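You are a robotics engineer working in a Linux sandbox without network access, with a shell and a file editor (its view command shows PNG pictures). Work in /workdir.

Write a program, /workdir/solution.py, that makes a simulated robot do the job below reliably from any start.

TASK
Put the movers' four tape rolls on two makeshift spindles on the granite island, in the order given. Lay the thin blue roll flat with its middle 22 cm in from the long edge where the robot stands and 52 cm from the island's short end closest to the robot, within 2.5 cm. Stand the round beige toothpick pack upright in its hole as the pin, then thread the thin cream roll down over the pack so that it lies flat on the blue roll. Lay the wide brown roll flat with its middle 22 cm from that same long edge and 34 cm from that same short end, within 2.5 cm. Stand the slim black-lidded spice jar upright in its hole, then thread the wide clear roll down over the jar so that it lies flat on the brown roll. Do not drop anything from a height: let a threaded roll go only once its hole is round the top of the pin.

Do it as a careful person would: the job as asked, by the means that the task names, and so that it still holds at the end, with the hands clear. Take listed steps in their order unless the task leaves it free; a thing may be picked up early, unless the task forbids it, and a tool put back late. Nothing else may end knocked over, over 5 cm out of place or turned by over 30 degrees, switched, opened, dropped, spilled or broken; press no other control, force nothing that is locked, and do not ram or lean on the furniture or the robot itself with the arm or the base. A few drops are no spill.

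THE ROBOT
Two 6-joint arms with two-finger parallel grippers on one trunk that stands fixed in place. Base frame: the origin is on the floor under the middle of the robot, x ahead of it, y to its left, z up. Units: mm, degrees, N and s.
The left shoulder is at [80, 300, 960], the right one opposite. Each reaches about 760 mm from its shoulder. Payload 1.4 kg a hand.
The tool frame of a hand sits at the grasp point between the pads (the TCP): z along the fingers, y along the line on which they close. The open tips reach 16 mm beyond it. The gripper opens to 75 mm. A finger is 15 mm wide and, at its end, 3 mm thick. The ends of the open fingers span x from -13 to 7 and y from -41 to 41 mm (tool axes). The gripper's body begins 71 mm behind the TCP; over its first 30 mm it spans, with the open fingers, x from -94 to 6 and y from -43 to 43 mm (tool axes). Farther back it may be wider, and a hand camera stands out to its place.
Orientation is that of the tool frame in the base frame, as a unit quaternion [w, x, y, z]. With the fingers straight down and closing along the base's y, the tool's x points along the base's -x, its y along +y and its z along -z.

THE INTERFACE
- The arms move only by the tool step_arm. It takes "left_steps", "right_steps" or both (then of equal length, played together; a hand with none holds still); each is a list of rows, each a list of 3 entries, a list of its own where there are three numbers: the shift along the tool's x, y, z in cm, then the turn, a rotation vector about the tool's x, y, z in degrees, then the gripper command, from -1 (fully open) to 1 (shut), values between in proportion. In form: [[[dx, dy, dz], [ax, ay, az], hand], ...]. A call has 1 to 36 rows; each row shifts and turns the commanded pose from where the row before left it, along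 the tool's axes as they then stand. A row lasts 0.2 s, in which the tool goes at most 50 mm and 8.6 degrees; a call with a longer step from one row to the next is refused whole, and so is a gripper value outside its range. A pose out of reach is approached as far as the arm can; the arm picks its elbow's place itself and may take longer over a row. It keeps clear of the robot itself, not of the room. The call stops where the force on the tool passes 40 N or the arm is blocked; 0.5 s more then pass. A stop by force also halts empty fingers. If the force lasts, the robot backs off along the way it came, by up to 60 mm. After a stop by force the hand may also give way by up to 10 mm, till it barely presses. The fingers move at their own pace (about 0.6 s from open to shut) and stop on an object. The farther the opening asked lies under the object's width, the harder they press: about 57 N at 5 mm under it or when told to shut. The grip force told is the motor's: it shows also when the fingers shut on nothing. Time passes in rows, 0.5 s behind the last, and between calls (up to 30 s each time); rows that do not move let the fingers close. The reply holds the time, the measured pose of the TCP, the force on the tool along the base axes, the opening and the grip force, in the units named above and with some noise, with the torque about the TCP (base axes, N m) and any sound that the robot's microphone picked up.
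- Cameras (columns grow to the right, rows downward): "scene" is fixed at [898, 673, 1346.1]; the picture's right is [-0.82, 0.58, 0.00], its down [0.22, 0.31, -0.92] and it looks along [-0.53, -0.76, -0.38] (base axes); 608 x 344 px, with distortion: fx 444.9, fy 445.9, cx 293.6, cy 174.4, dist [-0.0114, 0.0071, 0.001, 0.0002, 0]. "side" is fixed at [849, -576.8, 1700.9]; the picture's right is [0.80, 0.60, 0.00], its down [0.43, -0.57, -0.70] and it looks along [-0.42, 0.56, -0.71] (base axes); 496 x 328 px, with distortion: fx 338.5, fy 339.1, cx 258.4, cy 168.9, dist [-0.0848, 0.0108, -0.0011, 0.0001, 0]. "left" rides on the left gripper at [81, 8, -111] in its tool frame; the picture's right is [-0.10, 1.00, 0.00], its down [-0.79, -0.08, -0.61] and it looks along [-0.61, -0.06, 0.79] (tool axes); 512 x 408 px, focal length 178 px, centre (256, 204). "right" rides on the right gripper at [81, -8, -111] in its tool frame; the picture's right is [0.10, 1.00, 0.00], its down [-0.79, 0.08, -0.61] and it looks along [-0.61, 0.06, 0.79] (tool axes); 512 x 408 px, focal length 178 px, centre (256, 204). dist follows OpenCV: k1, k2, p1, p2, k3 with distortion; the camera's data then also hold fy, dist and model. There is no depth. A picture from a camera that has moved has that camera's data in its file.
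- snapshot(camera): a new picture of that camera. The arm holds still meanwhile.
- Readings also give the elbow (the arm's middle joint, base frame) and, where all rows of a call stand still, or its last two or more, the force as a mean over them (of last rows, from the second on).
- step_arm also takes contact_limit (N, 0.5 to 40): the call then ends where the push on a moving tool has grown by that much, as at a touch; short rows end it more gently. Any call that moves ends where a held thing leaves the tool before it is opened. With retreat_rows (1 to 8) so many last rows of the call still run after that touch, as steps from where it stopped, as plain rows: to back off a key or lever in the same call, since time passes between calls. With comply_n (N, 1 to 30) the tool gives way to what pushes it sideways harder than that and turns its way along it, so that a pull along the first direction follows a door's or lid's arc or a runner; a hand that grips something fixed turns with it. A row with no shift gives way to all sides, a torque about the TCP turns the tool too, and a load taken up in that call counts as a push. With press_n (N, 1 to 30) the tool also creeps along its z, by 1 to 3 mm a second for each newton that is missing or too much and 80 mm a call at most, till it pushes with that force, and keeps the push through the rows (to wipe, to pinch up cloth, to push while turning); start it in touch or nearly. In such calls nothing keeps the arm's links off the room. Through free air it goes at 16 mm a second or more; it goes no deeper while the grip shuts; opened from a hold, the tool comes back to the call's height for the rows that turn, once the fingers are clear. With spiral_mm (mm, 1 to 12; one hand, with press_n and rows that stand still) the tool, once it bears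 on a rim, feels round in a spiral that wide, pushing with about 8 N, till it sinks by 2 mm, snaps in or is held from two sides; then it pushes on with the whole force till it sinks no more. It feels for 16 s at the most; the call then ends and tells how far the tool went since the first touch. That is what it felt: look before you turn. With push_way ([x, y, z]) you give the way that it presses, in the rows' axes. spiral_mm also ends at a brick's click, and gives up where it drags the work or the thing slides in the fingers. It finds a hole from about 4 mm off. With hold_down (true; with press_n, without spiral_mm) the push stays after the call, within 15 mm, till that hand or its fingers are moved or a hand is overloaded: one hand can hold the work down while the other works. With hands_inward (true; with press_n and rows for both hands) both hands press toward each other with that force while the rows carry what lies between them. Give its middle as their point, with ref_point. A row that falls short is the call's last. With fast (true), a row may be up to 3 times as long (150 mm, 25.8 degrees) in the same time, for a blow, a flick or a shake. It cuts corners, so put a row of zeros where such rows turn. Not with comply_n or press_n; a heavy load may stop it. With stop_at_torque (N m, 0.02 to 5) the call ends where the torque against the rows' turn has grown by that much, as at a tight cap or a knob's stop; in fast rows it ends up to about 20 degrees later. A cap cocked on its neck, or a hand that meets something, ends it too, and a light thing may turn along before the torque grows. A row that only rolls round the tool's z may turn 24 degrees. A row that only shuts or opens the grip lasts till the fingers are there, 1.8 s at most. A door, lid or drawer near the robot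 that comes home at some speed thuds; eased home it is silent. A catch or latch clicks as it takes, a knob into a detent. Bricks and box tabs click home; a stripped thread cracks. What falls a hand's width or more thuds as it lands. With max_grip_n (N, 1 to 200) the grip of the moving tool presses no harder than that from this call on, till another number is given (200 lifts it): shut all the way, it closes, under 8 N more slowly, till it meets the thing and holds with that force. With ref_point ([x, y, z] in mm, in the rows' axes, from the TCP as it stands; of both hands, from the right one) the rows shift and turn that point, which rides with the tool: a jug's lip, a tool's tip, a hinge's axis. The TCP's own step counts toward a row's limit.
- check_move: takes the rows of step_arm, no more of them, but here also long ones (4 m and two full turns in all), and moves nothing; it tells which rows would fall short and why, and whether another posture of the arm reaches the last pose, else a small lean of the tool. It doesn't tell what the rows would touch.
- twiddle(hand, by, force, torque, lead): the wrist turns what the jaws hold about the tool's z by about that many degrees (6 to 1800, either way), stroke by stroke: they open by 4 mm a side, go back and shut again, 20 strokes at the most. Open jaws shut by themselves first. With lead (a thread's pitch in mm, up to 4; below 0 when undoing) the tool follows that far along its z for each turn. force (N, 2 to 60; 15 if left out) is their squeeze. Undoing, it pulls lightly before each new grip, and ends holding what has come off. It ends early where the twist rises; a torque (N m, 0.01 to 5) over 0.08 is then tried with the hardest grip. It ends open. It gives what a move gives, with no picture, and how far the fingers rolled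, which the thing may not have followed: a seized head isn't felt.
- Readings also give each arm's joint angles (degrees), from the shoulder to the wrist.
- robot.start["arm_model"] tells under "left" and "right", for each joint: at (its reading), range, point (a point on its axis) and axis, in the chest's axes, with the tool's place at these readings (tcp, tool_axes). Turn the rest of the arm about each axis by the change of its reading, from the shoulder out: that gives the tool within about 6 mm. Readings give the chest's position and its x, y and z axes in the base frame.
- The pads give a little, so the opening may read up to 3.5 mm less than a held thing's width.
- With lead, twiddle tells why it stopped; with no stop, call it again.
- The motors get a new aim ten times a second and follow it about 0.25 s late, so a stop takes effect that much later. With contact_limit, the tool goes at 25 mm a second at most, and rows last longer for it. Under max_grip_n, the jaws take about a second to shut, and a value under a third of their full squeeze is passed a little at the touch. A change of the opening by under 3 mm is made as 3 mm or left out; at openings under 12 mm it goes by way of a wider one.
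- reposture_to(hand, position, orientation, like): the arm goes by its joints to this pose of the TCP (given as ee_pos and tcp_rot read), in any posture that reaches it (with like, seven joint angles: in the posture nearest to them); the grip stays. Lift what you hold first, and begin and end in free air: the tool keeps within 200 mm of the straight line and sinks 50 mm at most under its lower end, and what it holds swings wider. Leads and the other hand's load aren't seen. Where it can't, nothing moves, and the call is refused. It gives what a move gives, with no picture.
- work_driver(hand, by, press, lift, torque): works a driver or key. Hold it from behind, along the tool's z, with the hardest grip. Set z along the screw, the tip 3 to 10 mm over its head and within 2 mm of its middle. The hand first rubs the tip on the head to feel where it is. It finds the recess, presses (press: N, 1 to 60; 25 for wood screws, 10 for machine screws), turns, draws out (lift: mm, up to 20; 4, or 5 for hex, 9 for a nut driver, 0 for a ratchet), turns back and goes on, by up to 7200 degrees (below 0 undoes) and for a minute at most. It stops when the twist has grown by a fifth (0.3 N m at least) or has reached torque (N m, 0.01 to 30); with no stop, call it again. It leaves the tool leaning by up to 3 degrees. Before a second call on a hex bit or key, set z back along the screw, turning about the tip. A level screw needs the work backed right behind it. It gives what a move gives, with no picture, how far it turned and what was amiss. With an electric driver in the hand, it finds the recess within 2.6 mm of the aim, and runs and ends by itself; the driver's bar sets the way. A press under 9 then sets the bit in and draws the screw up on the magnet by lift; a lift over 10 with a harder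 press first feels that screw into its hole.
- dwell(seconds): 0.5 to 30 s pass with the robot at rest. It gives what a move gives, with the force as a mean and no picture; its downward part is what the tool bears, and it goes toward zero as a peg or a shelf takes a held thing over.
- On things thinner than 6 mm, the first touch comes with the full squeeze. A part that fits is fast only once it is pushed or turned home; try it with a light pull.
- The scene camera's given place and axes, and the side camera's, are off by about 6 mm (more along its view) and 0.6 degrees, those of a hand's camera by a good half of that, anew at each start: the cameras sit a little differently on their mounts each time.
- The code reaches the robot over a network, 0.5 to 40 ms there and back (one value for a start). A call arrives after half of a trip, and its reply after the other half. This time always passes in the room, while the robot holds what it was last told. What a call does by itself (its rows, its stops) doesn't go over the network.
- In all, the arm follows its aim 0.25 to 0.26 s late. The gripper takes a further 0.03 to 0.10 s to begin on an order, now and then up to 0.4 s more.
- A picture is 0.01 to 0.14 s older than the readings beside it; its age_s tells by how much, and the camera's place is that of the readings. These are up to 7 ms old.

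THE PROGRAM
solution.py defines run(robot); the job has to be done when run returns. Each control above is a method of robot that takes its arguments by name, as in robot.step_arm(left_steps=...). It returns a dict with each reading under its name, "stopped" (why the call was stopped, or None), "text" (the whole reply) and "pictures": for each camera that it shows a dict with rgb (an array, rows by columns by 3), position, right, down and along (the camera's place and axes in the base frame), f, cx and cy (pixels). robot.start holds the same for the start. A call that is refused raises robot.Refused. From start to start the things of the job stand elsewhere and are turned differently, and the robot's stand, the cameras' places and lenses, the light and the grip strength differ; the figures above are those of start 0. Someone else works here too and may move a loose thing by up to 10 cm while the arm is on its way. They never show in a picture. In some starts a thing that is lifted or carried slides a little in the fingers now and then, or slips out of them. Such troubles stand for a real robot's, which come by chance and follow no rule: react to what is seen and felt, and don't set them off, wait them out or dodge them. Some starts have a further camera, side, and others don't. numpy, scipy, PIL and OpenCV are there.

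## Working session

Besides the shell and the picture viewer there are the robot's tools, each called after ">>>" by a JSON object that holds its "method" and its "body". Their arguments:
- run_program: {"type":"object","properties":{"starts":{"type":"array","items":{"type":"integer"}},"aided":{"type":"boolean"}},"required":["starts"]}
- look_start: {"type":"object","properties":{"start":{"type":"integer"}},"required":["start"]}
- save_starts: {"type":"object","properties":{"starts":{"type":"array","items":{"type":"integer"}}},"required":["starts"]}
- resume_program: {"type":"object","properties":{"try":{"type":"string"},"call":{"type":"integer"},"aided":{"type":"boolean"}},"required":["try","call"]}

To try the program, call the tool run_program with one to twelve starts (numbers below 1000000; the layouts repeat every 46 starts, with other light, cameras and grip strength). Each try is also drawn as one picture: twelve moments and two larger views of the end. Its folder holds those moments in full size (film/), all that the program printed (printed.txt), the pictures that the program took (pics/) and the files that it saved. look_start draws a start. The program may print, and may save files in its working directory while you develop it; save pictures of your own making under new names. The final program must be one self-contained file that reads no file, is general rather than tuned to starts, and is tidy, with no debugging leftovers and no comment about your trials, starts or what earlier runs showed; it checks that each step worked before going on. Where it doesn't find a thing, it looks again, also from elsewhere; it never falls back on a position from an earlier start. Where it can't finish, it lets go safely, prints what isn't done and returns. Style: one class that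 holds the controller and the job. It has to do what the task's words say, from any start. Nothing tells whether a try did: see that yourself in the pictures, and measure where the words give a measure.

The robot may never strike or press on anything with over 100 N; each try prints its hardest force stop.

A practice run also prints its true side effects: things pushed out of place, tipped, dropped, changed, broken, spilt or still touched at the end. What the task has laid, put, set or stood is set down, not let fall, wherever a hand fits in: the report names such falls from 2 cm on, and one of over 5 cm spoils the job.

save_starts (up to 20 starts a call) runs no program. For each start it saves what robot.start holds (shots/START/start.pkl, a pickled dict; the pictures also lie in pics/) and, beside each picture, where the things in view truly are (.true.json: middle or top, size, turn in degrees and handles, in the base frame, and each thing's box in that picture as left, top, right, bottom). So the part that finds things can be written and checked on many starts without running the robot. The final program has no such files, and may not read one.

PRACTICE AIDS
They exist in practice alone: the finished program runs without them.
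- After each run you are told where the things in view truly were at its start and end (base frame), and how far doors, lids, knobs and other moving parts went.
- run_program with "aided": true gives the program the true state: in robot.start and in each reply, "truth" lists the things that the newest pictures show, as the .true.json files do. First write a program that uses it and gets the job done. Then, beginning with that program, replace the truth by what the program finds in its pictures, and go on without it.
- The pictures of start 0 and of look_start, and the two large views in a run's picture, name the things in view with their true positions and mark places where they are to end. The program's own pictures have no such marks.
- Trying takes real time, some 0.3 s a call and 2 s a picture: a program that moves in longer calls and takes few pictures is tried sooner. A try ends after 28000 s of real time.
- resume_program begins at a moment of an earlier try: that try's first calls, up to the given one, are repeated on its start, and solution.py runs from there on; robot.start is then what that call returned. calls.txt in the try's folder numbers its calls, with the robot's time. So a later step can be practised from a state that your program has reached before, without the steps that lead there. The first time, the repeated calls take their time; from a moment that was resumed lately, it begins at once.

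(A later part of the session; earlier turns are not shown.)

>>> {"method": "run_program", "body": {"starts": [7,15,23,53,61,63], "aided": true}}

```text
start 7: the program ran to its end; ended at 416 s after 414 calls; force stops 0; side effects: none; picture: runs/023_start7/film.png
truly, at the start (base frame, mm): masking tape roll middle [502.0, -157.0, 926.0], turned 6.0 degrees; near corner of the island top [540.0, 0.0, 914.0], turned -90.0 degrees; toothpick pack middle [700.0, -116.0, 947.0], turned -90.0 degrees; masking tape roll middle [614.0, -304.0, 926.0], turned -146.0 degrees; packing tape roll middle [598.0, 192.0, 938.0], turned -91.0 degrees; paprika jar middle [829.0, 267.0, 964.0], turned -116.0 degrees; packing tape roll middle [620.0, 314.0, 938.0], turned -90.0 degrees; cutlery top drawer middle [599.0, 90.0, 769.0], slid to 0.0 (shut 0.0, open 430.0); toddler drawer middle [597.0, -610.0, 768.0], slid to 0.0 (shut 0.0, open 430.0)
truly, at the end (base frame, mm): masking tape roll middle [603.0, -91.0, 926.0], turned 12.0 degrees; near corner of the island top [540.0, 0.0, 914.0], turned -90.0 degrees; toothpick pack middle [605.0, -94.0, 947.0], turned -96.0 degrees; masking tape roll middle [606.0, -90.0, 950.0], turned -122.0 degrees; packing tape roll middle [602.0, 86.0, 938.0], turned -102.0 degrees; paprika jar middle [831.0, 269.0, 964.0], turned -125.0 degrees; packing tape roll middle [462.0, -15.0, 938.0], turned -134.0 degrees; drinking glass middle [720.0, -500.0, 969.0], turned -90.0 degrees
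truly, parts that move: cutlery top drawer slides from 0 (shut) to 430 (open) mm: 0 at the start, 0 to 0 on the way, 0 at the end; toddler drawer slides from 0 (shut) to 430 (open) mm: 0 at the start, 0 to 0 on the way, 0 at the end; cutlery second drawer slides from 0 (shut) to 430 (open) mm: 0 at the start, 0 to 0 on the way, 0 at the end; wipes tub lid turns from 0 (shut) to 110 (open) degrees: -0 at the start, -0 to -0 on the way, -0 at the end
hort by 0.0 mm and 4.0 degrees)"}
Setback: left hand out of reach, approached as far as the arm can
  REPLY 199 {'stopped': None, 'clock': 194.5, 'left hand out of reach, approached as far as the arm can': "row 2 (row 2: the arm can't take that pose from this posture; short by 19.0 mm and 1.0 degrees)"}
Setback: left hand out of reach, approached as far as the arm can
PICK clear left cost 218
Setback: the fingers do not get round the jar
Setback: the fingers do not get round the jar
Setback: the fingers do not get round the jar
Setback: the fingers have not caught the jar
Setback: the fingers do not get round the jar
Setback: the fingers do not get round the jar
Stopped: the fingers do not get round the jar
Not done: stand the spice jar in the brown roll; thread the clear roll over the jar
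VERDICT mask(3,-1,12) mask(6,0,36) toot(5,-4,33) pack(2,-4,24) pack(-138,-105,24) papr(231,179,50)

start 15: the program ran to its end; ended at 284 s after 286 calls; force stops 0; side effects: none; picture: runs/023_start15/film.png
truly, at the start (base frame, mm): masking tape roll middle [424.0, -304.0, 926.0], turned -177.0 degrees; near corner of the island top [540.0, -200.0, 914.0], turned -90.0 degrees; toothpick pack middle [700.0, -299.0, 947.0], turned -90.0 degrees; masking tape roll middle [582.0, -420.0, 926.0], turned 114.0 degrees; packing tape roll middle [447.0, 59.0, 938.0], turned -141.0 degrees; paprika jar middle [808.0, 113.0, 964.0], turned 86.0 degrees; packing tape roll middle [620.0, 131.0, 938.0], turned -90.0 degrees
truly, at the end (base frame, mm): masking tape roll middle [604.0, -295.0, 926.0], turned -166.0 degrees; near corner of the island top [540.0, -200.0, 914.0], turned -90.0 degrees; toothpick pack middle [606.0, -297.0, 947.0], turned -91.0 degrees; masking tape roll middle [605.0, -295.0, 950.0], turned 84.0 degrees; packing tape roll middle [604.0, -117.0, 938.0], turned -167.0 degrees; paprika jar middle [808.0, 113.0, 964.0], turned 86.0 degrees; packing tape roll middle [532.0, 82.0, 938.0], turned -87.0 degrees
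truly, parts that move: cutlery top drawer slides from 0 (shut) to 430 (open) mm: 0 at the start, 0 to 0 on the way, 0 at the end; cutlery second drawer slides from 0 (shut) to 430 (open) mm: 0 at the start, 0 to 0 on the way, 0 at the end
Setback: the blue is not where it was
PICK clear left cost 248
Setback: the fingers do not get round the jar
Setback: the jar is out of reach or hemmed in
Setback: the jar is out of reach or hemmed in
Setback: the jar is out of reach or hemmed in
Setback: the jar is out of reach or hemmed in
Setback: the jar is out of reach or hemmed in
Stopped: the jar is out of reach or hemmed in
Not done: stand the spice jar in the brown roll; thread the clear roll over the jar
VERDICT mask(4,-5,12) mask(5,-5,36) toot(6,-7,33) pack(4,-7,24) pack(-68,192,24) papr(208,223,50)

start 23: the program ran to its end; ended at 392 s after 404 calls; force stops 0; side effects: none; picture: runs/023_start23/film.png
truly, at the start (base frame, mm): masking tape roll middle [456.0, -428.0, 926.0], turned 102.0 degrees; near corner of the island top [490.0, -250.0, 914.0], turned -90.0 degrees; toothpick pack middle [679.0, -410.0, 947.0], turned -90.0 degrees; masking tape roll middle [591.0, -536.0, 926.0], turned 87.0 degrees; packing tape roll middle [400.0, 10.0, 938.0], turned -21.0 degrees; paprika jar middle [762.0, 23.0, 964.0], turned 42.0 degrees; packing tape roll middle [607.0, 59.0, 938.0], turned 138.0 degrees
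truly, at the end (base frame, mm): masking tape roll middle [553.0, -345.0, 926.0], turned 117.0 degrees; near corner of the island top [490.0, -250.0, 914.0], turned -90.0 degrees; toothpick pack middle [554.0, -346.0, 947.0], turned -96.0 degrees; masking tape roll middle [551.0, -341.0, 950.0], turned 108.0 degrees; packing tape roll middle [552.0, -166.0, 938.0], turned -61.0 degrees; paprika jar middle [554.0, -167.0, 964.0], turned 20.0 degrees; packing tape roll middle [555.0, -171.0, 986.0], turned 94.0 degrees
truly, parts that move: cutlery top drawer slides from 0 (shut) to 430 (open) mm: 0 at the start, 0 to 0 on the way, 0 at the end; cutlery second drawer slides from 0 (shut) to 430 (open) mm: 0 at the start, 0 to 0 on the way, 0 at the end; wipes tub lid turns from 0 (shut) to 110 (open) degrees: -0 at the start, -0 to -0 on the way, -0 at the end; toddler drawer slides from 0 (shut) to 430 (open) mm: 0 at the start, 0 to 0 on the way, 0 at the end
PICK clear left cost 78 
Both spindles are done.
VERDICT mask(3,-5,12) mask(1,-1,36) toot(4,-6,33) pack(2,-6,24) pack(5,-11,72) papr(4,-7,50)

start 53: the program ran to its end; ended at 225 s after 218 calls; force stops 0; side effects: none; picture: runs/023_start53/film.png
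truly, at the start (base frame, mm): masking tape roll middle [502.0, -157.0, 926.0], turned 6.0 degrees; near corner of the island top [540.0, 0.0, 914.0], turned -90.0 degrees; toothpick pack middle [700.0, -116.0, 947.0], turned -90.0 degrees; masking tape roll middle [614.0, -304.0, 926.0], turned -146.0 degrees; packing tape roll middle [598.0, 192.0, 938.0], turned -91.0 degrees; paprika jar middle [829.0, 267.0, 964.0], turned -116.0 degrees; packing tape roll middle [620.0, 314.0, 938.0], turned -90.0 degrees; cutlery top drawer middle [599.0, 90.0, 769.0], slid to 0.0 (shut 0.0, open 430.0); toddler drawer middle [597.0, -610.0, 768.0], slid to 0.0 (shut 0.0, open 430.0)
truly, at the end (base frame, mm): masking tape roll middle [602.0, -93.0, 926.0], turned -1.0 degrees; near corner of the island top [540.0, 0.0, 914.0], turned -90.0 degrees; toothpick pack middle [604.0, -95.0, 947.0], turned -97.0 degrees; masking tape roll middle [602.0, -92.0, 950.0], turned -123.0 degrees; packing tape roll middle [599.0, 84.0, 938.0], turned -105.0 degrees; paprika jar middle [829.0, 267.0, 964.0], turned -116.0 degrees; packing tape roll middle [620.0, 314.0, 938.0], turned -90.0 degrees; drinking glass middle [720.0, -500.0, 969.0], turned -90.0 degrees
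truly, parts that move: cutlery top drawer slides from 0 (shut) to 430 (open) mm: 0 at the start, 0 to 0 on the way, 0 at the end; toddler drawer slides from 0 (shut) to 430 (open) mm: 0 at the start, 0 to 0 on the way, 0 at the end; wipes tub lid turns from 0 (shut) to 110 (open) degrees: -0 at the start, -0 to -0 on the way, -0 at the end; cutlery second drawer slides from 0 (shut) to 430 (open) mm: 0 at the start, 0 to 0 on the way, 0 at the end
y 10.0 mm and 0.0 degrees)'}
Setback: left hand out of reach, approached as far as the arm can
PICK clear left cost 223
  REPLY 216 {'stopped': None, 'clock': 224.5, 'left hand out of reach, approached as far as the arm can': 'row 1 (row 1: joint 4 at its end (1 is at the shoulder); short by 12.0 mm and 0.0 degrees)'}
Setback: left hand out of reach, approached as far as the arm can
Stopped: left hand out of reach, approached as far as the arm can
  REPLY 217 {'stopped': None, 'clock': 225.3, 'left hand out of reach, approached as far as the arm can': 'row 1 (row 1: joint 4 at its end (1 is at the shoulder); short by 12.0 mm and 0.0 degrees)'}
Stopped: left hand out of reach, approached as far as the arm can
Not done: stand the spice jar in the brown roll; thread the clear roll over the jar
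VERDICT mask(2,-3,12) mask(2,-2,36) toot(4,-5,33) pack(-1,-6,24) pack(20,224,24) papr(229,177,50)

start 61: the program ran to its end; ended at 279 s after 276 calls; force stops 0; side effects: none; picture: runs/023_start61/film.png
truly, at the start (base frame, mm): masking tape roll middle [424.0, -304.0, 926.0], turned -177.0 degrees; near corner of the island top [540.0, -200.0, 914.0], turned -90.0 degrees; toothpick pack middle [700.0, -299.0, 947.0], turned -90.0 degrees; masking tape roll middle [582.0, -420.0, 926.0], turned 114.0 degrees; packing tape roll middle [447.0, 59.0, 938.0], turned -141.0 degrees; paprika jar middle [808.0, 113.0, 964.0], turned 86.0 degrees; packing tape roll middle [620.0, 131.0, 938.0], turned -90.0 degrees
truly, at the end (base frame, mm): masking tape roll middle [603.0, -296.0, 926.0], turned -171.0 degrees; near corner of the island top [540.0, -200.0, 914.0], turned -90.0 degrees; toothpick pack middle [605.0, -297.0, 947.0], turned -90.0 degrees; masking tape roll middle [603.0, -293.0, 950.0], turned 89.0 degrees; packing tape roll middle [603.0, -118.0, 938.0], turned -166.0 degrees; paprika jar middle [808.0, 113.0, 964.0], turned 86.0 degrees; packing tape roll middle [461.0, 81.0, 938.0], turned -88.0 degrees
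truly, parts that move: cutlery top drawer slides from 0 (shut) to 430 (open) mm: 0 at the start, 0 to 0 on the way, 0 at the end; cutlery second drawer slides from 0 (shut) to 430 (open) mm: 0 at the start, 0 to 0 on the way, 0 at the end
PICK clear left cost 265
Setback: the fingers do not get round the jar
Setback: the jar is out of reach or hemmed in
Setback: the jar is out of reach or hemmed in
Setback: the jar is out of reach or hemmed in
Setback: the jar is out of reach or hemmed in
Setback: the jar is out of reach or hemmed in
Stopped: the jar is out of reach or hemmed in
Not done: stand the spice jar in the brown roll; thread the clear roll over the jar
VERDICT mask(3,-6,12) mask(3,-3,36) toot(5,-7,33) pack(3,-8,24) pack(-139,191,24) papr(208,223,50)

start 63: the program ran to its end; ended at 371 s after 369 calls; force stops 0; side effects: none; picture: runs/023_start63/film.png
truly, at the start (base frame, mm): masking tape roll middle [461.0, -135.0, 926.0], turned -74.0 degrees; near corner of the island top [540.0, 0.0, 914.0], turned -90.0 degrees; toothpick pack middle [736.0, -160.0, 947.0], turned -90.0 degrees; masking tape roll middle [601.0, -283.0, 926.0], turned -174.0 degrees; packing tape roll middle [535.0, 116.0, 938.0], turned -61.0 degrees; paprika jar middle [811.0, 259.0, 964.0], turned -90.0 degrees; packing tape roll middle [659.0, 269.0, 938.0], turned 166.0 degrees; cutlery top drawer middle [599.0, 90.0, 769.0], slid to 0.0 (shut 0.0, open 430.0); toddler drawer middle [597.0, -610.0, 768.0], slid to 0.0 (shut 0.0, open 430.0)
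truly, at the end (base frame, mm): masking tape roll middle [601.0, -92.0, 926.0], turned -75.0 degrees; near corner of the island top [540.0, 0.0, 914.0], turned -90.0 degrees; toothpick pack middle [606.0, -95.0, 947.0], turned -79.0 degrees; masking tape roll middle [607.0, -92.0, 950.0], turned -156.0 degrees; packing tape roll middle [603.0, 88.0, 938.0], turned -58.0 degrees; paprika jar middle [606.0, 87.0, 964.0], turned -107.0 degrees; packing tape roll middle [607.0, 91.0, 986.0], turned 150.0 degrees; drinking glass middle [720.0, -500.0, 969.0], turned -90.0 degrees
truly, parts that move: cutlery top drawer slides from 0 (shut) to 430 (open) mm: 0 at the start, 0 to 0 on the way, 0 at the end; toddler drawer slides from 0 (shut) to 430 (open) mm: 0 at the start, 0 to 0 on the way, 0 at the end; cutlery second drawer slides from 0 (shut) to 430 (open) mm: 0 at the start, 0 to 0 on the way, 0 at the end; wipes tub lid turns from 0 (shut) to 110 (open) degrees: -0 at the start, -0 to -0 on the way, -0 at the end
PICK clear left cost 76 
Both spindles are done.
VERDICT mask(1,-2,12) mask(7,-2,36) toot(6,-5,33) pack(3,-2,24) pack(7,1,72) papr(6,-3,50)
```

```bash
cd /workdir/runs; for s in 7 15 61 23 63; do echo == $s; grep -E "PICK (jar|clear)|CLOSE|REPLY|Setback|look left close_in" 023_start$s/notes.txt | awk '/PICK (jar|clear)/{f=1} f' | sed 's/ blue-.*//; s/look left close_in:[0-9]*//' | cut -c1-190 | head -24; done
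```

```text
== 7
PICK clear left cost 218 tilt 41 off [ -1.6 -44.6  44. ] at [623.4 314.6 914.1] to [466.4 -13.5 914. ] aside True t=202.7 call 205
  #38  H[-3.1  0.3  9.1 -0.6 -3.   1.4] clear[3.2 0.4 0.1]t0 | clear:0.68/0.49/1 brown:0.52/0.69/1 jar:0.36/0.68/0 cream- pack-
  CLOSE past 11.1 plan 44.0 41.0 true 45.3 40.9
PICK jar left cost 196 tilt 88 off [ 0.   0.  95.9] at [832.8 267.  914.3] to [604.9  86.4 914. ] aside False t=251.9 call 252
  #46  H[-14.6   0.8  11.1  -0.2  -2.7   1.5] jar[ 5.4 -0.7 -0.2]t0 | jar:0.43/0.57/1 cream- brown- pack-
Setback: the fingers do not get round the jar
PICK jar left cost 289 tilt 88 off [ 0.   0.  95.9] at [834.4 266.2 914.2] to [605.   86.6 914. ] aside False t=279.9 call 277
  #49  H[-14.5   0.8  11.7  -0.2  -2.5   1.3] jar[ 5.5 -0.7 -0.1]t0 | jar:0.41/0.58/0 cream- brown- pack-
Setback: the fingers do not get round the jar
PICK jar left cost 286 tilt 86 off [ 0.   0.  92.6] at [834.5 266.2 914.2] to [605.   86.6 914. ] aside False t=306.1 call 304
  #52  H[-15.2   0.7  11.5   0.   -2.6   1.3] jar[ 5.6 -0.7 -0.1]t0 | jar:0.41/0.53/0 cream- brown- pack-
  #53  H[-16.    0.4  11.6   0.   -2.7   1.3] jar[ 5.6 -0.7 -0.1]t0 | jar:0.43/0.54/1 cream- brown- pack-
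  #54  H[-16.    0.3  11.5   0.   -2.9   1.4] jar[ 5.6 -0.6 -0.1]t0 | jar:0.44/0.53/0 cream- brown- pack-
  #55  H[-16.6   0.   11.5   0.1  -2.8   1.4] jar[ 5.6 -0.6 -0.1]t0 | jar:0.42/0.53/0 cream- brown- pack-
Setback: the fingers do not get round the jar
PICK jar left cost 307 tilt 88 off [ 0.   0.  95.9] at [834.7 266.3 914.2] to [605.1  86.6 914. ] aside False t=331.9 call 334
  #58  H[-12.3   0.1  12.5   0.1  -2.7   1.3] jar[ 5.7 -0.6 -0.1]t0 | jar:0.43/0.49/0 cream- brown- pack-
  CLOSE past -14.5 plan 95.9 88.0 true 98.5 88.1
Setback: the fingers have not caught the jar
PICK jar left cost 270 tilt 88 off [ 0.   0.  95.9] at [835.5 266.6 914.2] to [605.1  86.6 914. ] aside False t=360.9 call 360
  #62  H[-16.2  -1.   11.6  -0.2  -2.7   1.2] jar[ 4.5 -2.1 -0.1]t0 | jar:0.43/0.53/1 cream- brown- pack-
  #63  H[-16.4  -1.1  11.7  -0.2  -2.9   1.3] jar[ 4.5 -2.1 -0.1]t0 | jar:0.44/0.54/0 cream- brown- pack-
  #64  H[-16.6  -1.2  11.6  -0.2  -3.    1.3] jar[ 4.5 -2.  -0.1]t0 | jar:0.43/0.55/0 cream- brown- pack-
  #65  H[-16.5  -1.4  11.6  -0.2  -3.    1.3] jar[ 4.5 -2.  -0.1]t0 | jar:0.42/0.53/0 cream- brown- pack-
== 15
PICK clear left cost 248 tilt 50 off [-15.5 -41.8  42.6] at [622.7 130.6 913.9] to [535.   83.1 914. ] aside True t=188.8 call 198
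  #40  H[-8.5 -4.1 12.2  0.5 -4.1 -0.6] clear[ 2.3  0.1 -0.1]t0 | clear:0.63/0.55/1 brown:0.62/0.50/1 cream:0.37/0.50/0 blue:0.39/0.58/0 jar:0.30/0.48/1 pack:0.23/0.56/-1!
  CLOSE past 12.7 plan 43.1 47.0 true 44.2 47.4
PICK jar left cost 229 tilt 88 off [ 0.   0.  95.9] at [809.4 112.6 914.2] to [ 607.  -118.4  914. ] aside False t=234.4 call 241
  #48  H[-25.4   1.9  14.2   1.3  -3.6  -1. ] jar[ 3.3 -0.4 -0.2]t0 | jar:0.49/0.63/1 clear- pack- brown- cream-
  #49  H[-25.7   1.7  14.2   1.3  -3.8  -1. ] jar[ 3.4 -0.4 -0.2]t0 | jar:0.46/0.64/0 clear- pack- brown- cream-
  #50  H[-25.8   1.7  14.1   1.3  -3.9  -0.9] jar[ 3.4 -0.4 -0.2]t0 | jar:0.47/0.63/0 clear- pack- brown- cream-
  #51  H[-25.8   1.7  14.1   1.3  -3.9  -0.9] jar[ 3.4 -0.4 -0.2]t0 | jar:0.47/0.63/0 clear- pack- brown- cream-
Setback: the fingers do not get round the jar
Setback: the jar is out of reach or hemmed in
Setback: the jar is out of reach or hemmed in
Setback: the jar is out of reach or hemmed in
Setback: the jar is out of reach or hemmed in
Setback: the jar is out of reach or hemmed in
== 61
PICK clear left cost 265 tilt 50 off [-15.5 -41.8  42.6] at [624.  129.9 914. ] to [466.2  82.1 914. ] aside True t=181.1 call 188
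  #38  H[-6.8 -4.3 11.3  0.6 -3.8 -0.6] clear[ 3.4 -0.1  0. ]t0 | clear:0.65/0.52/1 brown:0.64/0.53/1 cream:0.43/0.50/1 blue:0.36/0.58/0 jar:0.22/0.25/-1! pack:0.27/0.45/1 jar?:0.26/0.33/-1!
  CLOSE past 10.3 plan 43.1 47.0 true 40.5 46.6
PICK jar left cost 235 tilt 88 off [ 0.   0.  95.9] at [812.3 112.4 914.2] to [ 607.9 -118.6  914. ] aside False t=230.2 call 233
  #46  H[-21.4   3.   14.    1.7  -3.5  -0.7] jar[ 5.9 -0.8 -0.2]t0 | jar:0.50/0.62/1 cream- clear- pack-
  #47  H[-22.8   3.6  13.7   1.7  -3.5  -0.7] jar[ 5.9 -0.9 -0.2]t0 | jar:0.50/0.63/0 cream- clear- pack-
  #48  H[-22.7   3.6  13.8   1.7  -3.5  -0.7] jar[ 5.9 -0.9 -0.2]t0 | jar:0.50/0.63/0 cream- clear- pack-
  #49  H[-22.7   3.6  13.8   1.7  -3.6  -0.7] jar[ 5.9 -0.8 -0.2]t0 | jar:0.50/0.62/0 cream- clear- pack-
Setback: the fingers do not get round the jar
Setback: the jar is out of reach or hemmed in
Setback: the jar is out of reach or hemmed in
Setback: the jar is out of reach or hemmed in
Setback: the jar is out of reach or hemmed in
Setback: the jar is out of reach or hemmed in
== 23
PICK clear left cost 78 tilt 44 off [-27.  -35.5  43.6] at [609.   60.8 913.8] to [412.1  36.5 914. ] aside True t=186.8 call 198
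  #38  H[-0.2  3.  -7.8 -2.5  2.1  6. ] clear[ 2.   1.6 -0.1]t0 | clear:0.75/0.58/1 brown:0.76/0.61/0 cream:0.23/0.55/-1! pack:0.32/0.62/1 jar-
  CLOSE past 10.7 plan 43.6 44.0 true 41.0 43.0
PICK jar left cost 49 tilt 82 off [ 0.   0.  91.9] at [762.4  23.8 914.3] to [ 552.1 -165.1  914. ] aside False t=230.4 call 239
  #46  H[ -1.8   0.3 -13.4  -2.6   2.    5.2] jar[-0.   1.4 -0. ]t0 | jar:0.54/0.54/1
  CLOSE past 7.9 plan 91.9 82.0 true 90.1 82.5
PICK jar left cost 15 tilt 74 off [ 0.   0.  90.5] at [711.   45.4 914.4] to [ 552. -165.  914.] aside False t=265.4 call 275
  #51  H[ -1.6   3.2 -11.6  -2.6   2.3   5.1] jar[-2.5  1.9 -0.1]t0 | jar:0.55/0.53/1
  CLOSE past 15.2 plan 90.5 74.0 true 92.4 74.4
PICK clear right cost 8 tilt 41 off [ 28.9 -34.   44. ] at [411.1  37.6 913.5] to [ 550.2 -163.8  962. ] aside False t=322.7 call 337
  CLOSE past 10.0 plan 44.0 41.0 true 45.4 41.4
== 63
PICK clear left cost 76 tilt 47 off [ -5.  -44.3  43.1] at [661.2 270.9 914.1] to [ 464.4 -130.3  914. ] aside True t=208.7 call 208
  #38  H[-1.   3.1 -7.9  1.1  2.2  0.9] clear[2.7 1.6 0.1]t0 | clear:0.79/0.63/1 brown:0.45/0.67/0 jar- pack- cream-
  CLOSE past 11.5 plan 43.1 47.0 true 40.3 45.8
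PICK jar left cost 48 tilt 82 off [ 0.   0.  91.9] at [814.3 260.  914.1] to [605.4  88.7 914. ] aside False t=263.7 call 263
  #47  H[  0.6   4.1 -14.    1.2   2.3   0.6] jar[ 2.8  1.3 -0.2]t0 | jar:0.51/0.57/2 clear- pack- cream- brown-
  CLOSE past 9.7 plan 91.9 82.0 true 91.2 82.7
PICK clear left cost 11 tilt 53 off [30.6 32.5 42. ] at [ 466.5 -130.4  914.6] to [604.7  88.5 962. ] aside False t=313.3 call 312
  #56  H[  2.3  10.6 -11.8   0.5   2.3   0.4] clear[ 1.8  0.  -0.3]t0 | clear:0.69/0.44/0 cream:0.33/0.50/1 blue:0.43/0.48/2 pack- jar- brown-
  CLOSE past 13.3 plan 42.0 53.0 true 43.6 53.8
```

```bash
cd /workdir/runs; grep -E "PICK|REPLY" 023_start53/notes.txt | cut -c1-220 | tail -12; awk '$1>=200' 023_start53/moves.txt | sed 's/  */ /g' | head -12;  awk '$1>=193 && $1<=200' 023_start7/moves.txt | sed 's/  */ /g'
```

```text
PICK cream right cost 11 tilt 44 off [-3.  42.6 22.6] at [ 615.8 -311.1  914.3] to [ 600.  -100.3  938. ] aside False t=114.8 call 115
PICK brown left cost 10 tilt 47 off [-11.8 -43.   43.1] at [596.6 189.9 913.4] to [602.4  82.5 914. ] aside False t=162.2 call 164
  REPLY 201 {'stopped': None, 'clock': 200.8, 'left hand out of reach, approached as far as the arm can': "row 1 (row 1: the arm can't take that pose from this posture; short by 0.0 mm and 4.0 degrees)"}
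PICK clear left cost 223 tilt 41 off [ -9.6 -43.5  44. ] at [618.9 310.6 914.2] to [462.7 -78.1 914. ] aside True t=210.8 call 209
  REPLY 210 {'stopped': None, 'clock': 213.9, 'left hand out of reach, approached as far as the arm can': 'row 1 (row 1: joint 4 at its end (1 is at the shoulder); short by 24.0 mm and 0.0 degrees)'}
PICK clear left cost 225 tilt 50 off [ -2.  -44.5  42.6] at [618.9 310.6 914.2] to [462.3  41.9 914. ] aside True t=214.8 call 211
  REPLY 212 {'stopped': None, 'clock': 217.3, 'left hand out of reach, approached as far as the arm can': 'row 1 (row 1: joint 4 at its end (1 is at the shoulder); short by 11.0 mm and 0.0 degrees)'}
PICK clear left cost 224 tilt 41 off [ -9.6 -43.5  44. ] at [618.9 310.6 914.2] to [531.7 222.1 914. ] aside True t=218.3 call 213
  REPLY 214 {'stopped': None, 'clock': 220.7, 'left hand out of reach, approached as far as the arm can': 'row 1 (row 1: joint 4 at its end (1 is at the shoulder); short by 10.0 mm and 0.0 degrees)'}
PICK clear left cost 223 tilt 41 off [ -9.6 -43.5  44. ] at [618.9 310.6 914.2] to [462.5 -18.1 914. ] aside True t=221.6 call 215
  REPLY 216 {'stopped': None, 'clock': 224.5, 'left hand out of reach, approached as far as the arm can': 'row 1 (row 1: joint 4 at its end (1 is at the shoulder); short by 12.0 mm and 0.0 degrees)'}
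  REPLY 217 {'stopped': None, 'clock': 225.3, 'left hand out of reach, approached as far as the arm can': 'row 1 (row 1: joint 4 at its end (1 is at the shoulder); short by 12.0 mm and 0.0 degrees)'}
201 200.8 left aim [585.7 52.6 950.3] at [585.7 52.6 950.3] [25.2, 37.3, 0.0, 72.7, 21.6, 91.3, 4.6] [1.6, -0.6, 0.6] 34.1
202 202.0 left aim [585.7 52.6 967. ] at [593.9 49.3 989.4] [25.2, 38.6, 0.0, 62.1, 30.1, 91.3, 4.6] [-6.3, 3.1, -1.5] 34.1
203 202.9 left aim [577.5 55.9 967.9] at [587.9 51.7 979.4] [25.2, 37.9, 0.0, 64.9, 29.3, 91.3, 4.6] [5.0, -2.4, 0.0] 34.1
204 204.0 left aim [575.3 56.8 987.6] at [584.3 53.5 994.2] [25.2, 37.2, 0.0, 62.4, 32.7, 91.3, 4.6] [-2.4, 0.5, -2.9] 34.1
205 205.0 left aim [576.7 55.9 991.8] at [ 586.3 52.3 1005.5] [25.2, 37.3, 0.0, 60.2, 34.1, 91.3, 4.6] [-2.1, 1.3, -2.8] 34.1
206 205.9 left aim [576.1 56.2 990. ] at [ 586.2 52.4 1005.5] [25.2, 37.3, 0.0, 60.2, 34.0, 91.3, 4.6] [3.0, -0.5, -0.3] 34.1
207 206.9 left aim [575.6 56.4 987.3] at [ 584.7 53.2 1001.5] [25.2, 37.1, 0.0, 61.2, 33.6, 91.3, 4.6] [5.7, -2.3, 1.7] 34.1
208 210.8 left aim [ 338.5 407.1 1082.2] at [ 345.7 404.4 1099. ] [-23.1, 4.7, 0.0, 71.5, 86.1, 76.1, -34.0] [-2.5, -2.4, -4.4] 34.1
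210 213.9 left aim [ 347.5 403.7 1104.3] at [ 347.5 403.7 1104.3] [-22.9, 5.6, 0.0, 69.1, 87.5, 76.0, -33.9] [-2.2, -1.9, -3.5] 46.2
211 214.8 left aim [ 347.5 403.7 1104.3] at [ 347.5 403.7 1104.4] [-22.9, 5.6, 0.0, 69.1, 87.5, 76.0, -33.9] [-2.5, -1.2, -2.7] 46.2
212 217.3 left aim [ 347.6 403.7 1104.5] at [ 347.6 403.7 1104.5] [-22.9, 5.6, 0.0, 69.1, 87.5, 76.0, -33.9] [-2.8, -1.0, -2.7] 46.2
213 218.3 left aim [ 347.6 403.7 1104.5] at [ 347.6 403.7 1104.5] [-22.9, 5.6, 0.0, 69.1, 87.5, 76.0, -33.9] [-1.8, -1.4, -3.3] 46.2
193 188.5 left aim [595.6 50.7 979.7] at [589.9 50.8 960.1] [25.3, 47.1, 0.0, 49.4, 43.2, 91.7, 4.7] [6.0, -4.6, -1.2] 19.8
194 189.6 left aim [595.1 51.3 968.4] at [588.5 52.2 948.3] [25.2, 46.4, 0.0, 53.2, 40.4, 91.7, 4.6] [7.2, -4.1, 0.5] 19.8
195 190.4 left aim [595.1 51.3 968.4] at [588.5 52.3 948.3] [25.2, 46.4, 0.0, 53.2, 40.4, 91.7, 4.6] [8.1, -4.2, 0.3] 19.8
197 192.4 left aim [587.7 51.2 947.4] at [587.7 51.2 947.4] [25.3, 46.5, 0.0, 53.1, 40.5, 91.6, 4.6] [0.0, 0.5, -0.2] 33.8
198 193.5 left aim [587.7 51.2 964.1] at [596.6 49. 996.1] [25.2, 51.8, 0.0, 33.0, 53.7, 91.6, 4.6] [4.1, -0.4, 2.8] 33.8
199 194.5 left aim [ 593.6 51.3 1008.3] at [ 593.6 51.3 1008.3] [25.1, 58.7, 0.0, 16.1, 64.8, 91.6, 4.6] [2.8, -1.9, -0.2] 33.8
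200 195.8 left aim [ 575.5 59.8 1027.1] at [ 577. 59.2 1026.9] [25.1, 46.8, 0.0, 34.6, 57.6, 91.5, 4.5] [-8.0, 4.1, -5.6] 33.8
```

```bash
cd /workdir/runs; awk '$1>=183 && $1<=201' 023_start53/moves.txt | sed 's/  */ /g'; awk '/PICK brown/{f=1} f' 023_start53/notes.txt | cut -c1-170 | head -26 | tail -18; sed -n 195,203p 023_start53/calls.txt; grep -h -B1 -A1 "REPLY 197" 023_start7/notes.txt | cut -c1-250
```

```text
183 185.8 left aim [601.5 150.1 990.1] at [593.1 150.5 975.7] [15.9, 34.6, 0.0, 68.2, 34.3, 91.9, 4.9] [-4.1, 1.2, -3.4] 20.1
184 186.8 left aim [602.2 151.2 993.9] at [594.7 150.5 981.1] [15.8, 34.6, 0.0, 67.1, 34.9, 91.9, 4.8] [-5.0, 2.2, -3.4] 20.1
185 187.5 left aim [602.2 151.2 993.9] at [594.8 150.5 981.2] [15.8, 34.6, 0.0, 67.1, 34.9, 91.9, 4.8] [-4.2, 0.0, -3.6] 20.1
187 189.9 left aim [587. 51.4 991. ] at [576.2 55.1 978.6] [25.2, 37.4, 0.0, 64.0, 33.6, 90.7, 5.2] [-6.4, 2.5, -2.8] 20.1
188 190.6 left aim [587. 51.4 991. ] at [576.2 55.1 978.7] [25.2, 37.4, 0.0, 64.0, 33.6, 90.7, 5.2] [-6.0, 3.4, -4.0] 20.1
190 191.9 left aim [591.3 49.7 987. ] at [584.4 51.5 971.7] [25.1, 37.4, 0.0, 67.0, 28.1, 90.6, 5.1] [2.8, -1.0, -1.1] 20.1
191 192.8 left aim [593.3 49.3 985.4] at [585.7 51.5 965.2] [25.1, 37.3, 0.0, 69.0, 25.6, 90.7, 5.1] [5.3, -2.6, -1.3] 20.1
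192 193.8 left aim [594.6 48.8 989.5] at [586.5 51.1 967.7] [25.1, 37.4, 0.0, 68.4, 26.0, 90.7, 5.1] [-2.5, 0.7, -3.0] 20.1
193 194.7 left aim [595. 48.7 991.9] at [587.4 50.3 971.4] [25.1, 37.4, 0.0, 67.7, 26.3, 90.7, 5.1] [-1.7, 1.8, -3.9] 20.1
194 195.4 left aim [595. 48.7 991.9] at [587.4 50.3 971.5] [25.1, 37.4, 0.0, 67.7, 26.3, 90.7, 5.1] [-2.3, 1.3, -3.5] 20.1
196 196.6 left aim [594.2 48.7 984.2] at [587.2 51.1 963.6] [25.3, 37.3, 0.0, 69.9, 24.2, 91.4, 4.7] [6.2, -2.3, -0.7] 20.1
197 197.6 left aim [594.3 48.9 977.3] at [586.7 51.3 957.1] [25.3, 37.2, 0.0, 71.4, 22.7, 91.4, 4.7] [5.2, -1.9, -0.3] 20.1
198 198.5 left aim [594.9 49.6 970.5] at [587. 51.7 952.2] [25.3, 37.2, 0.0, 72.7, 21.3, 91.4, 4.6] [3.7, -1.8, -0.8] 20.1
199 199.2 left aim [594.9 49.6 970.5] at [586.9 51.7 952.2] [25.3, 37.2, 0.0, 72.7, 21.3, 91.4, 4.6] [4.6, -1.6, -0.1] 20.1
201 200.8 left aim [585.7 52.6 950.3] at [585.7 52.6 950.3] [25.2, 37.3, 0.0, 72.7, 21.6, 91.3, 4.6] [1.6, -0.6, 0.6] 34.1
  steer 4 miss[ 0.9 -1.1 -0.1] ang 0.8 lag[ 7.5  0.7 12.8] F[-5.0, 2.2, -3.4] w20.1
  #33 look left carry:1059 H[-8.  -6.5 10.1 -0.6 -3.5  1.7] brown[ 0.5 -3.3 -2.7]t1 | brown:0.52/0.36/2 cream:0.69/0.74/2 clear:0.64/0.64/0 blue:0.61/0.53/1 pack:0.39/0.5
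  #34 look left <genexpr>:1079<<genexpr>:1080 H[-8.2 -5.7  9.5 -0.8 -3.4  1.7] brown[ 0.8 -3.3 -2.8]t1 | brown:0.56/0.36/1 cream:0.80/0.69/0 blue:0.64/0.50/0 jar:0.60/0.6
  steer 4 miss[ 0.9 -0.8  0.4] ang 0.5 lag[ 7.6 -1.6 20.5] F[-1.7, 1.8, -3.9] w20.1
  #35 look left put:1085<carry:1060 H[-8.7 -6.8  9.5 -0.9 -3.2  1.8] brown[ 0.7 -4.6 -2.5]t4 | brown:0.52/0.41/2 cream:0.71/0.73/2 blue:0.66/0.57/0 jar:0.59/0.66/0 pack:0
  steer 3 miss[ 0.  -0.4  1.9] ang 0.8 lag[ 7.9 -2.1 18.3] F[3.7, -1.8, -0.8] w20.1
  #36 look left put:1092<carry:1060 H[-8.5 -7.1  9.8 -1.  -3.3  1.7] brown[ 1.4 -5.4 -2.8]t5 | brown:0.46/0.50/1 cream:0.65/0.75/1 blue:0.65/0.60/1 jar:0.58/0.66/0 pack:0
  RELEASE brown [ 0.7 -0.8  2.2] tilt 1.0
  REPLY 201 {'stopped': None, 'clock': 200.8, 'left hand out of reach, approached as far as the arm can': "row 1 (row 1: the arm can't take that pose from this posture; s
Setback: left hand out of reach, approached as far as the arm can
  steer 6 miss[-1.   0.6  1.2] ang 0.4 lag[ -9.1   3.2 -14.2] F[5.7, -2.3, 1.7] w34.1
  #37 look scene survey:974 H[ 8.2 10.3  3.4  0.2  0.  -0.2] brown[ 1.2 -2.9  0.9]t0 | clear:0.87/0.62/1 brown:0.82/0.54/1 cream:0.68/0.66/2 blue:0.59/0.73/0 jar:0.50/0.6
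PICK clear left cost 223 tilt 41 off [ -9.6 -43.5  44. ] at [618.9 310.6 914.2] to [462.7 -78.1 914. ] aside True t=210.8 call 209
  REPLY 210 {'stopped': None, 'clock': 213.9, 'left hand out of reach, approached as far as the arm can': 'row 1 (row 1: joint 4 at its end (1 is at the shoulder); short 
Setback: left hand out of reach, approached as far as the arm can
  steer 1 miss[0.  0.  0.1] ang 0.0 lag[ 0.   0.  -0.1] F[-2.5, -1.2, -2.7] w46.2
PICK clear left cost 225 tilt 50 off [ -2.  -44.5  42.6] at [618.9 310.6 914.2] to [462.3  41.9 914. ] aside True t=214.8 call 211
  REPLY 212 {'stopped': None, 'clock': 217.3, 'left hand out of reach, approached as far as the arm can': 'row 1 (row 1: joint 4 at its end (1 is at the shoulder); short 
195 195.5 s snapshot
196 196.6 s step_arm
197 197.6 s step_arm
198 198.5 s step_arm
199 199.2 s step_arm
200 199.2 s snapshot
201 200.8 s step_arm
202 202.0 s step_arm
203 202.9 s step_arm
  RELEASE brown [-0.8  0.3  1. ] tilt 1.0
  REPLY 197 {'stopped': None, 'clock': 192.4, 'left hand out of reach, approached as far as the arm can': "row 1 (row 1: the arm can't take that pose from this posture; short by 0.0 mm and 4.0 degrees)"}
Setback: left hand out of reach, approached as far as the arm can
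```

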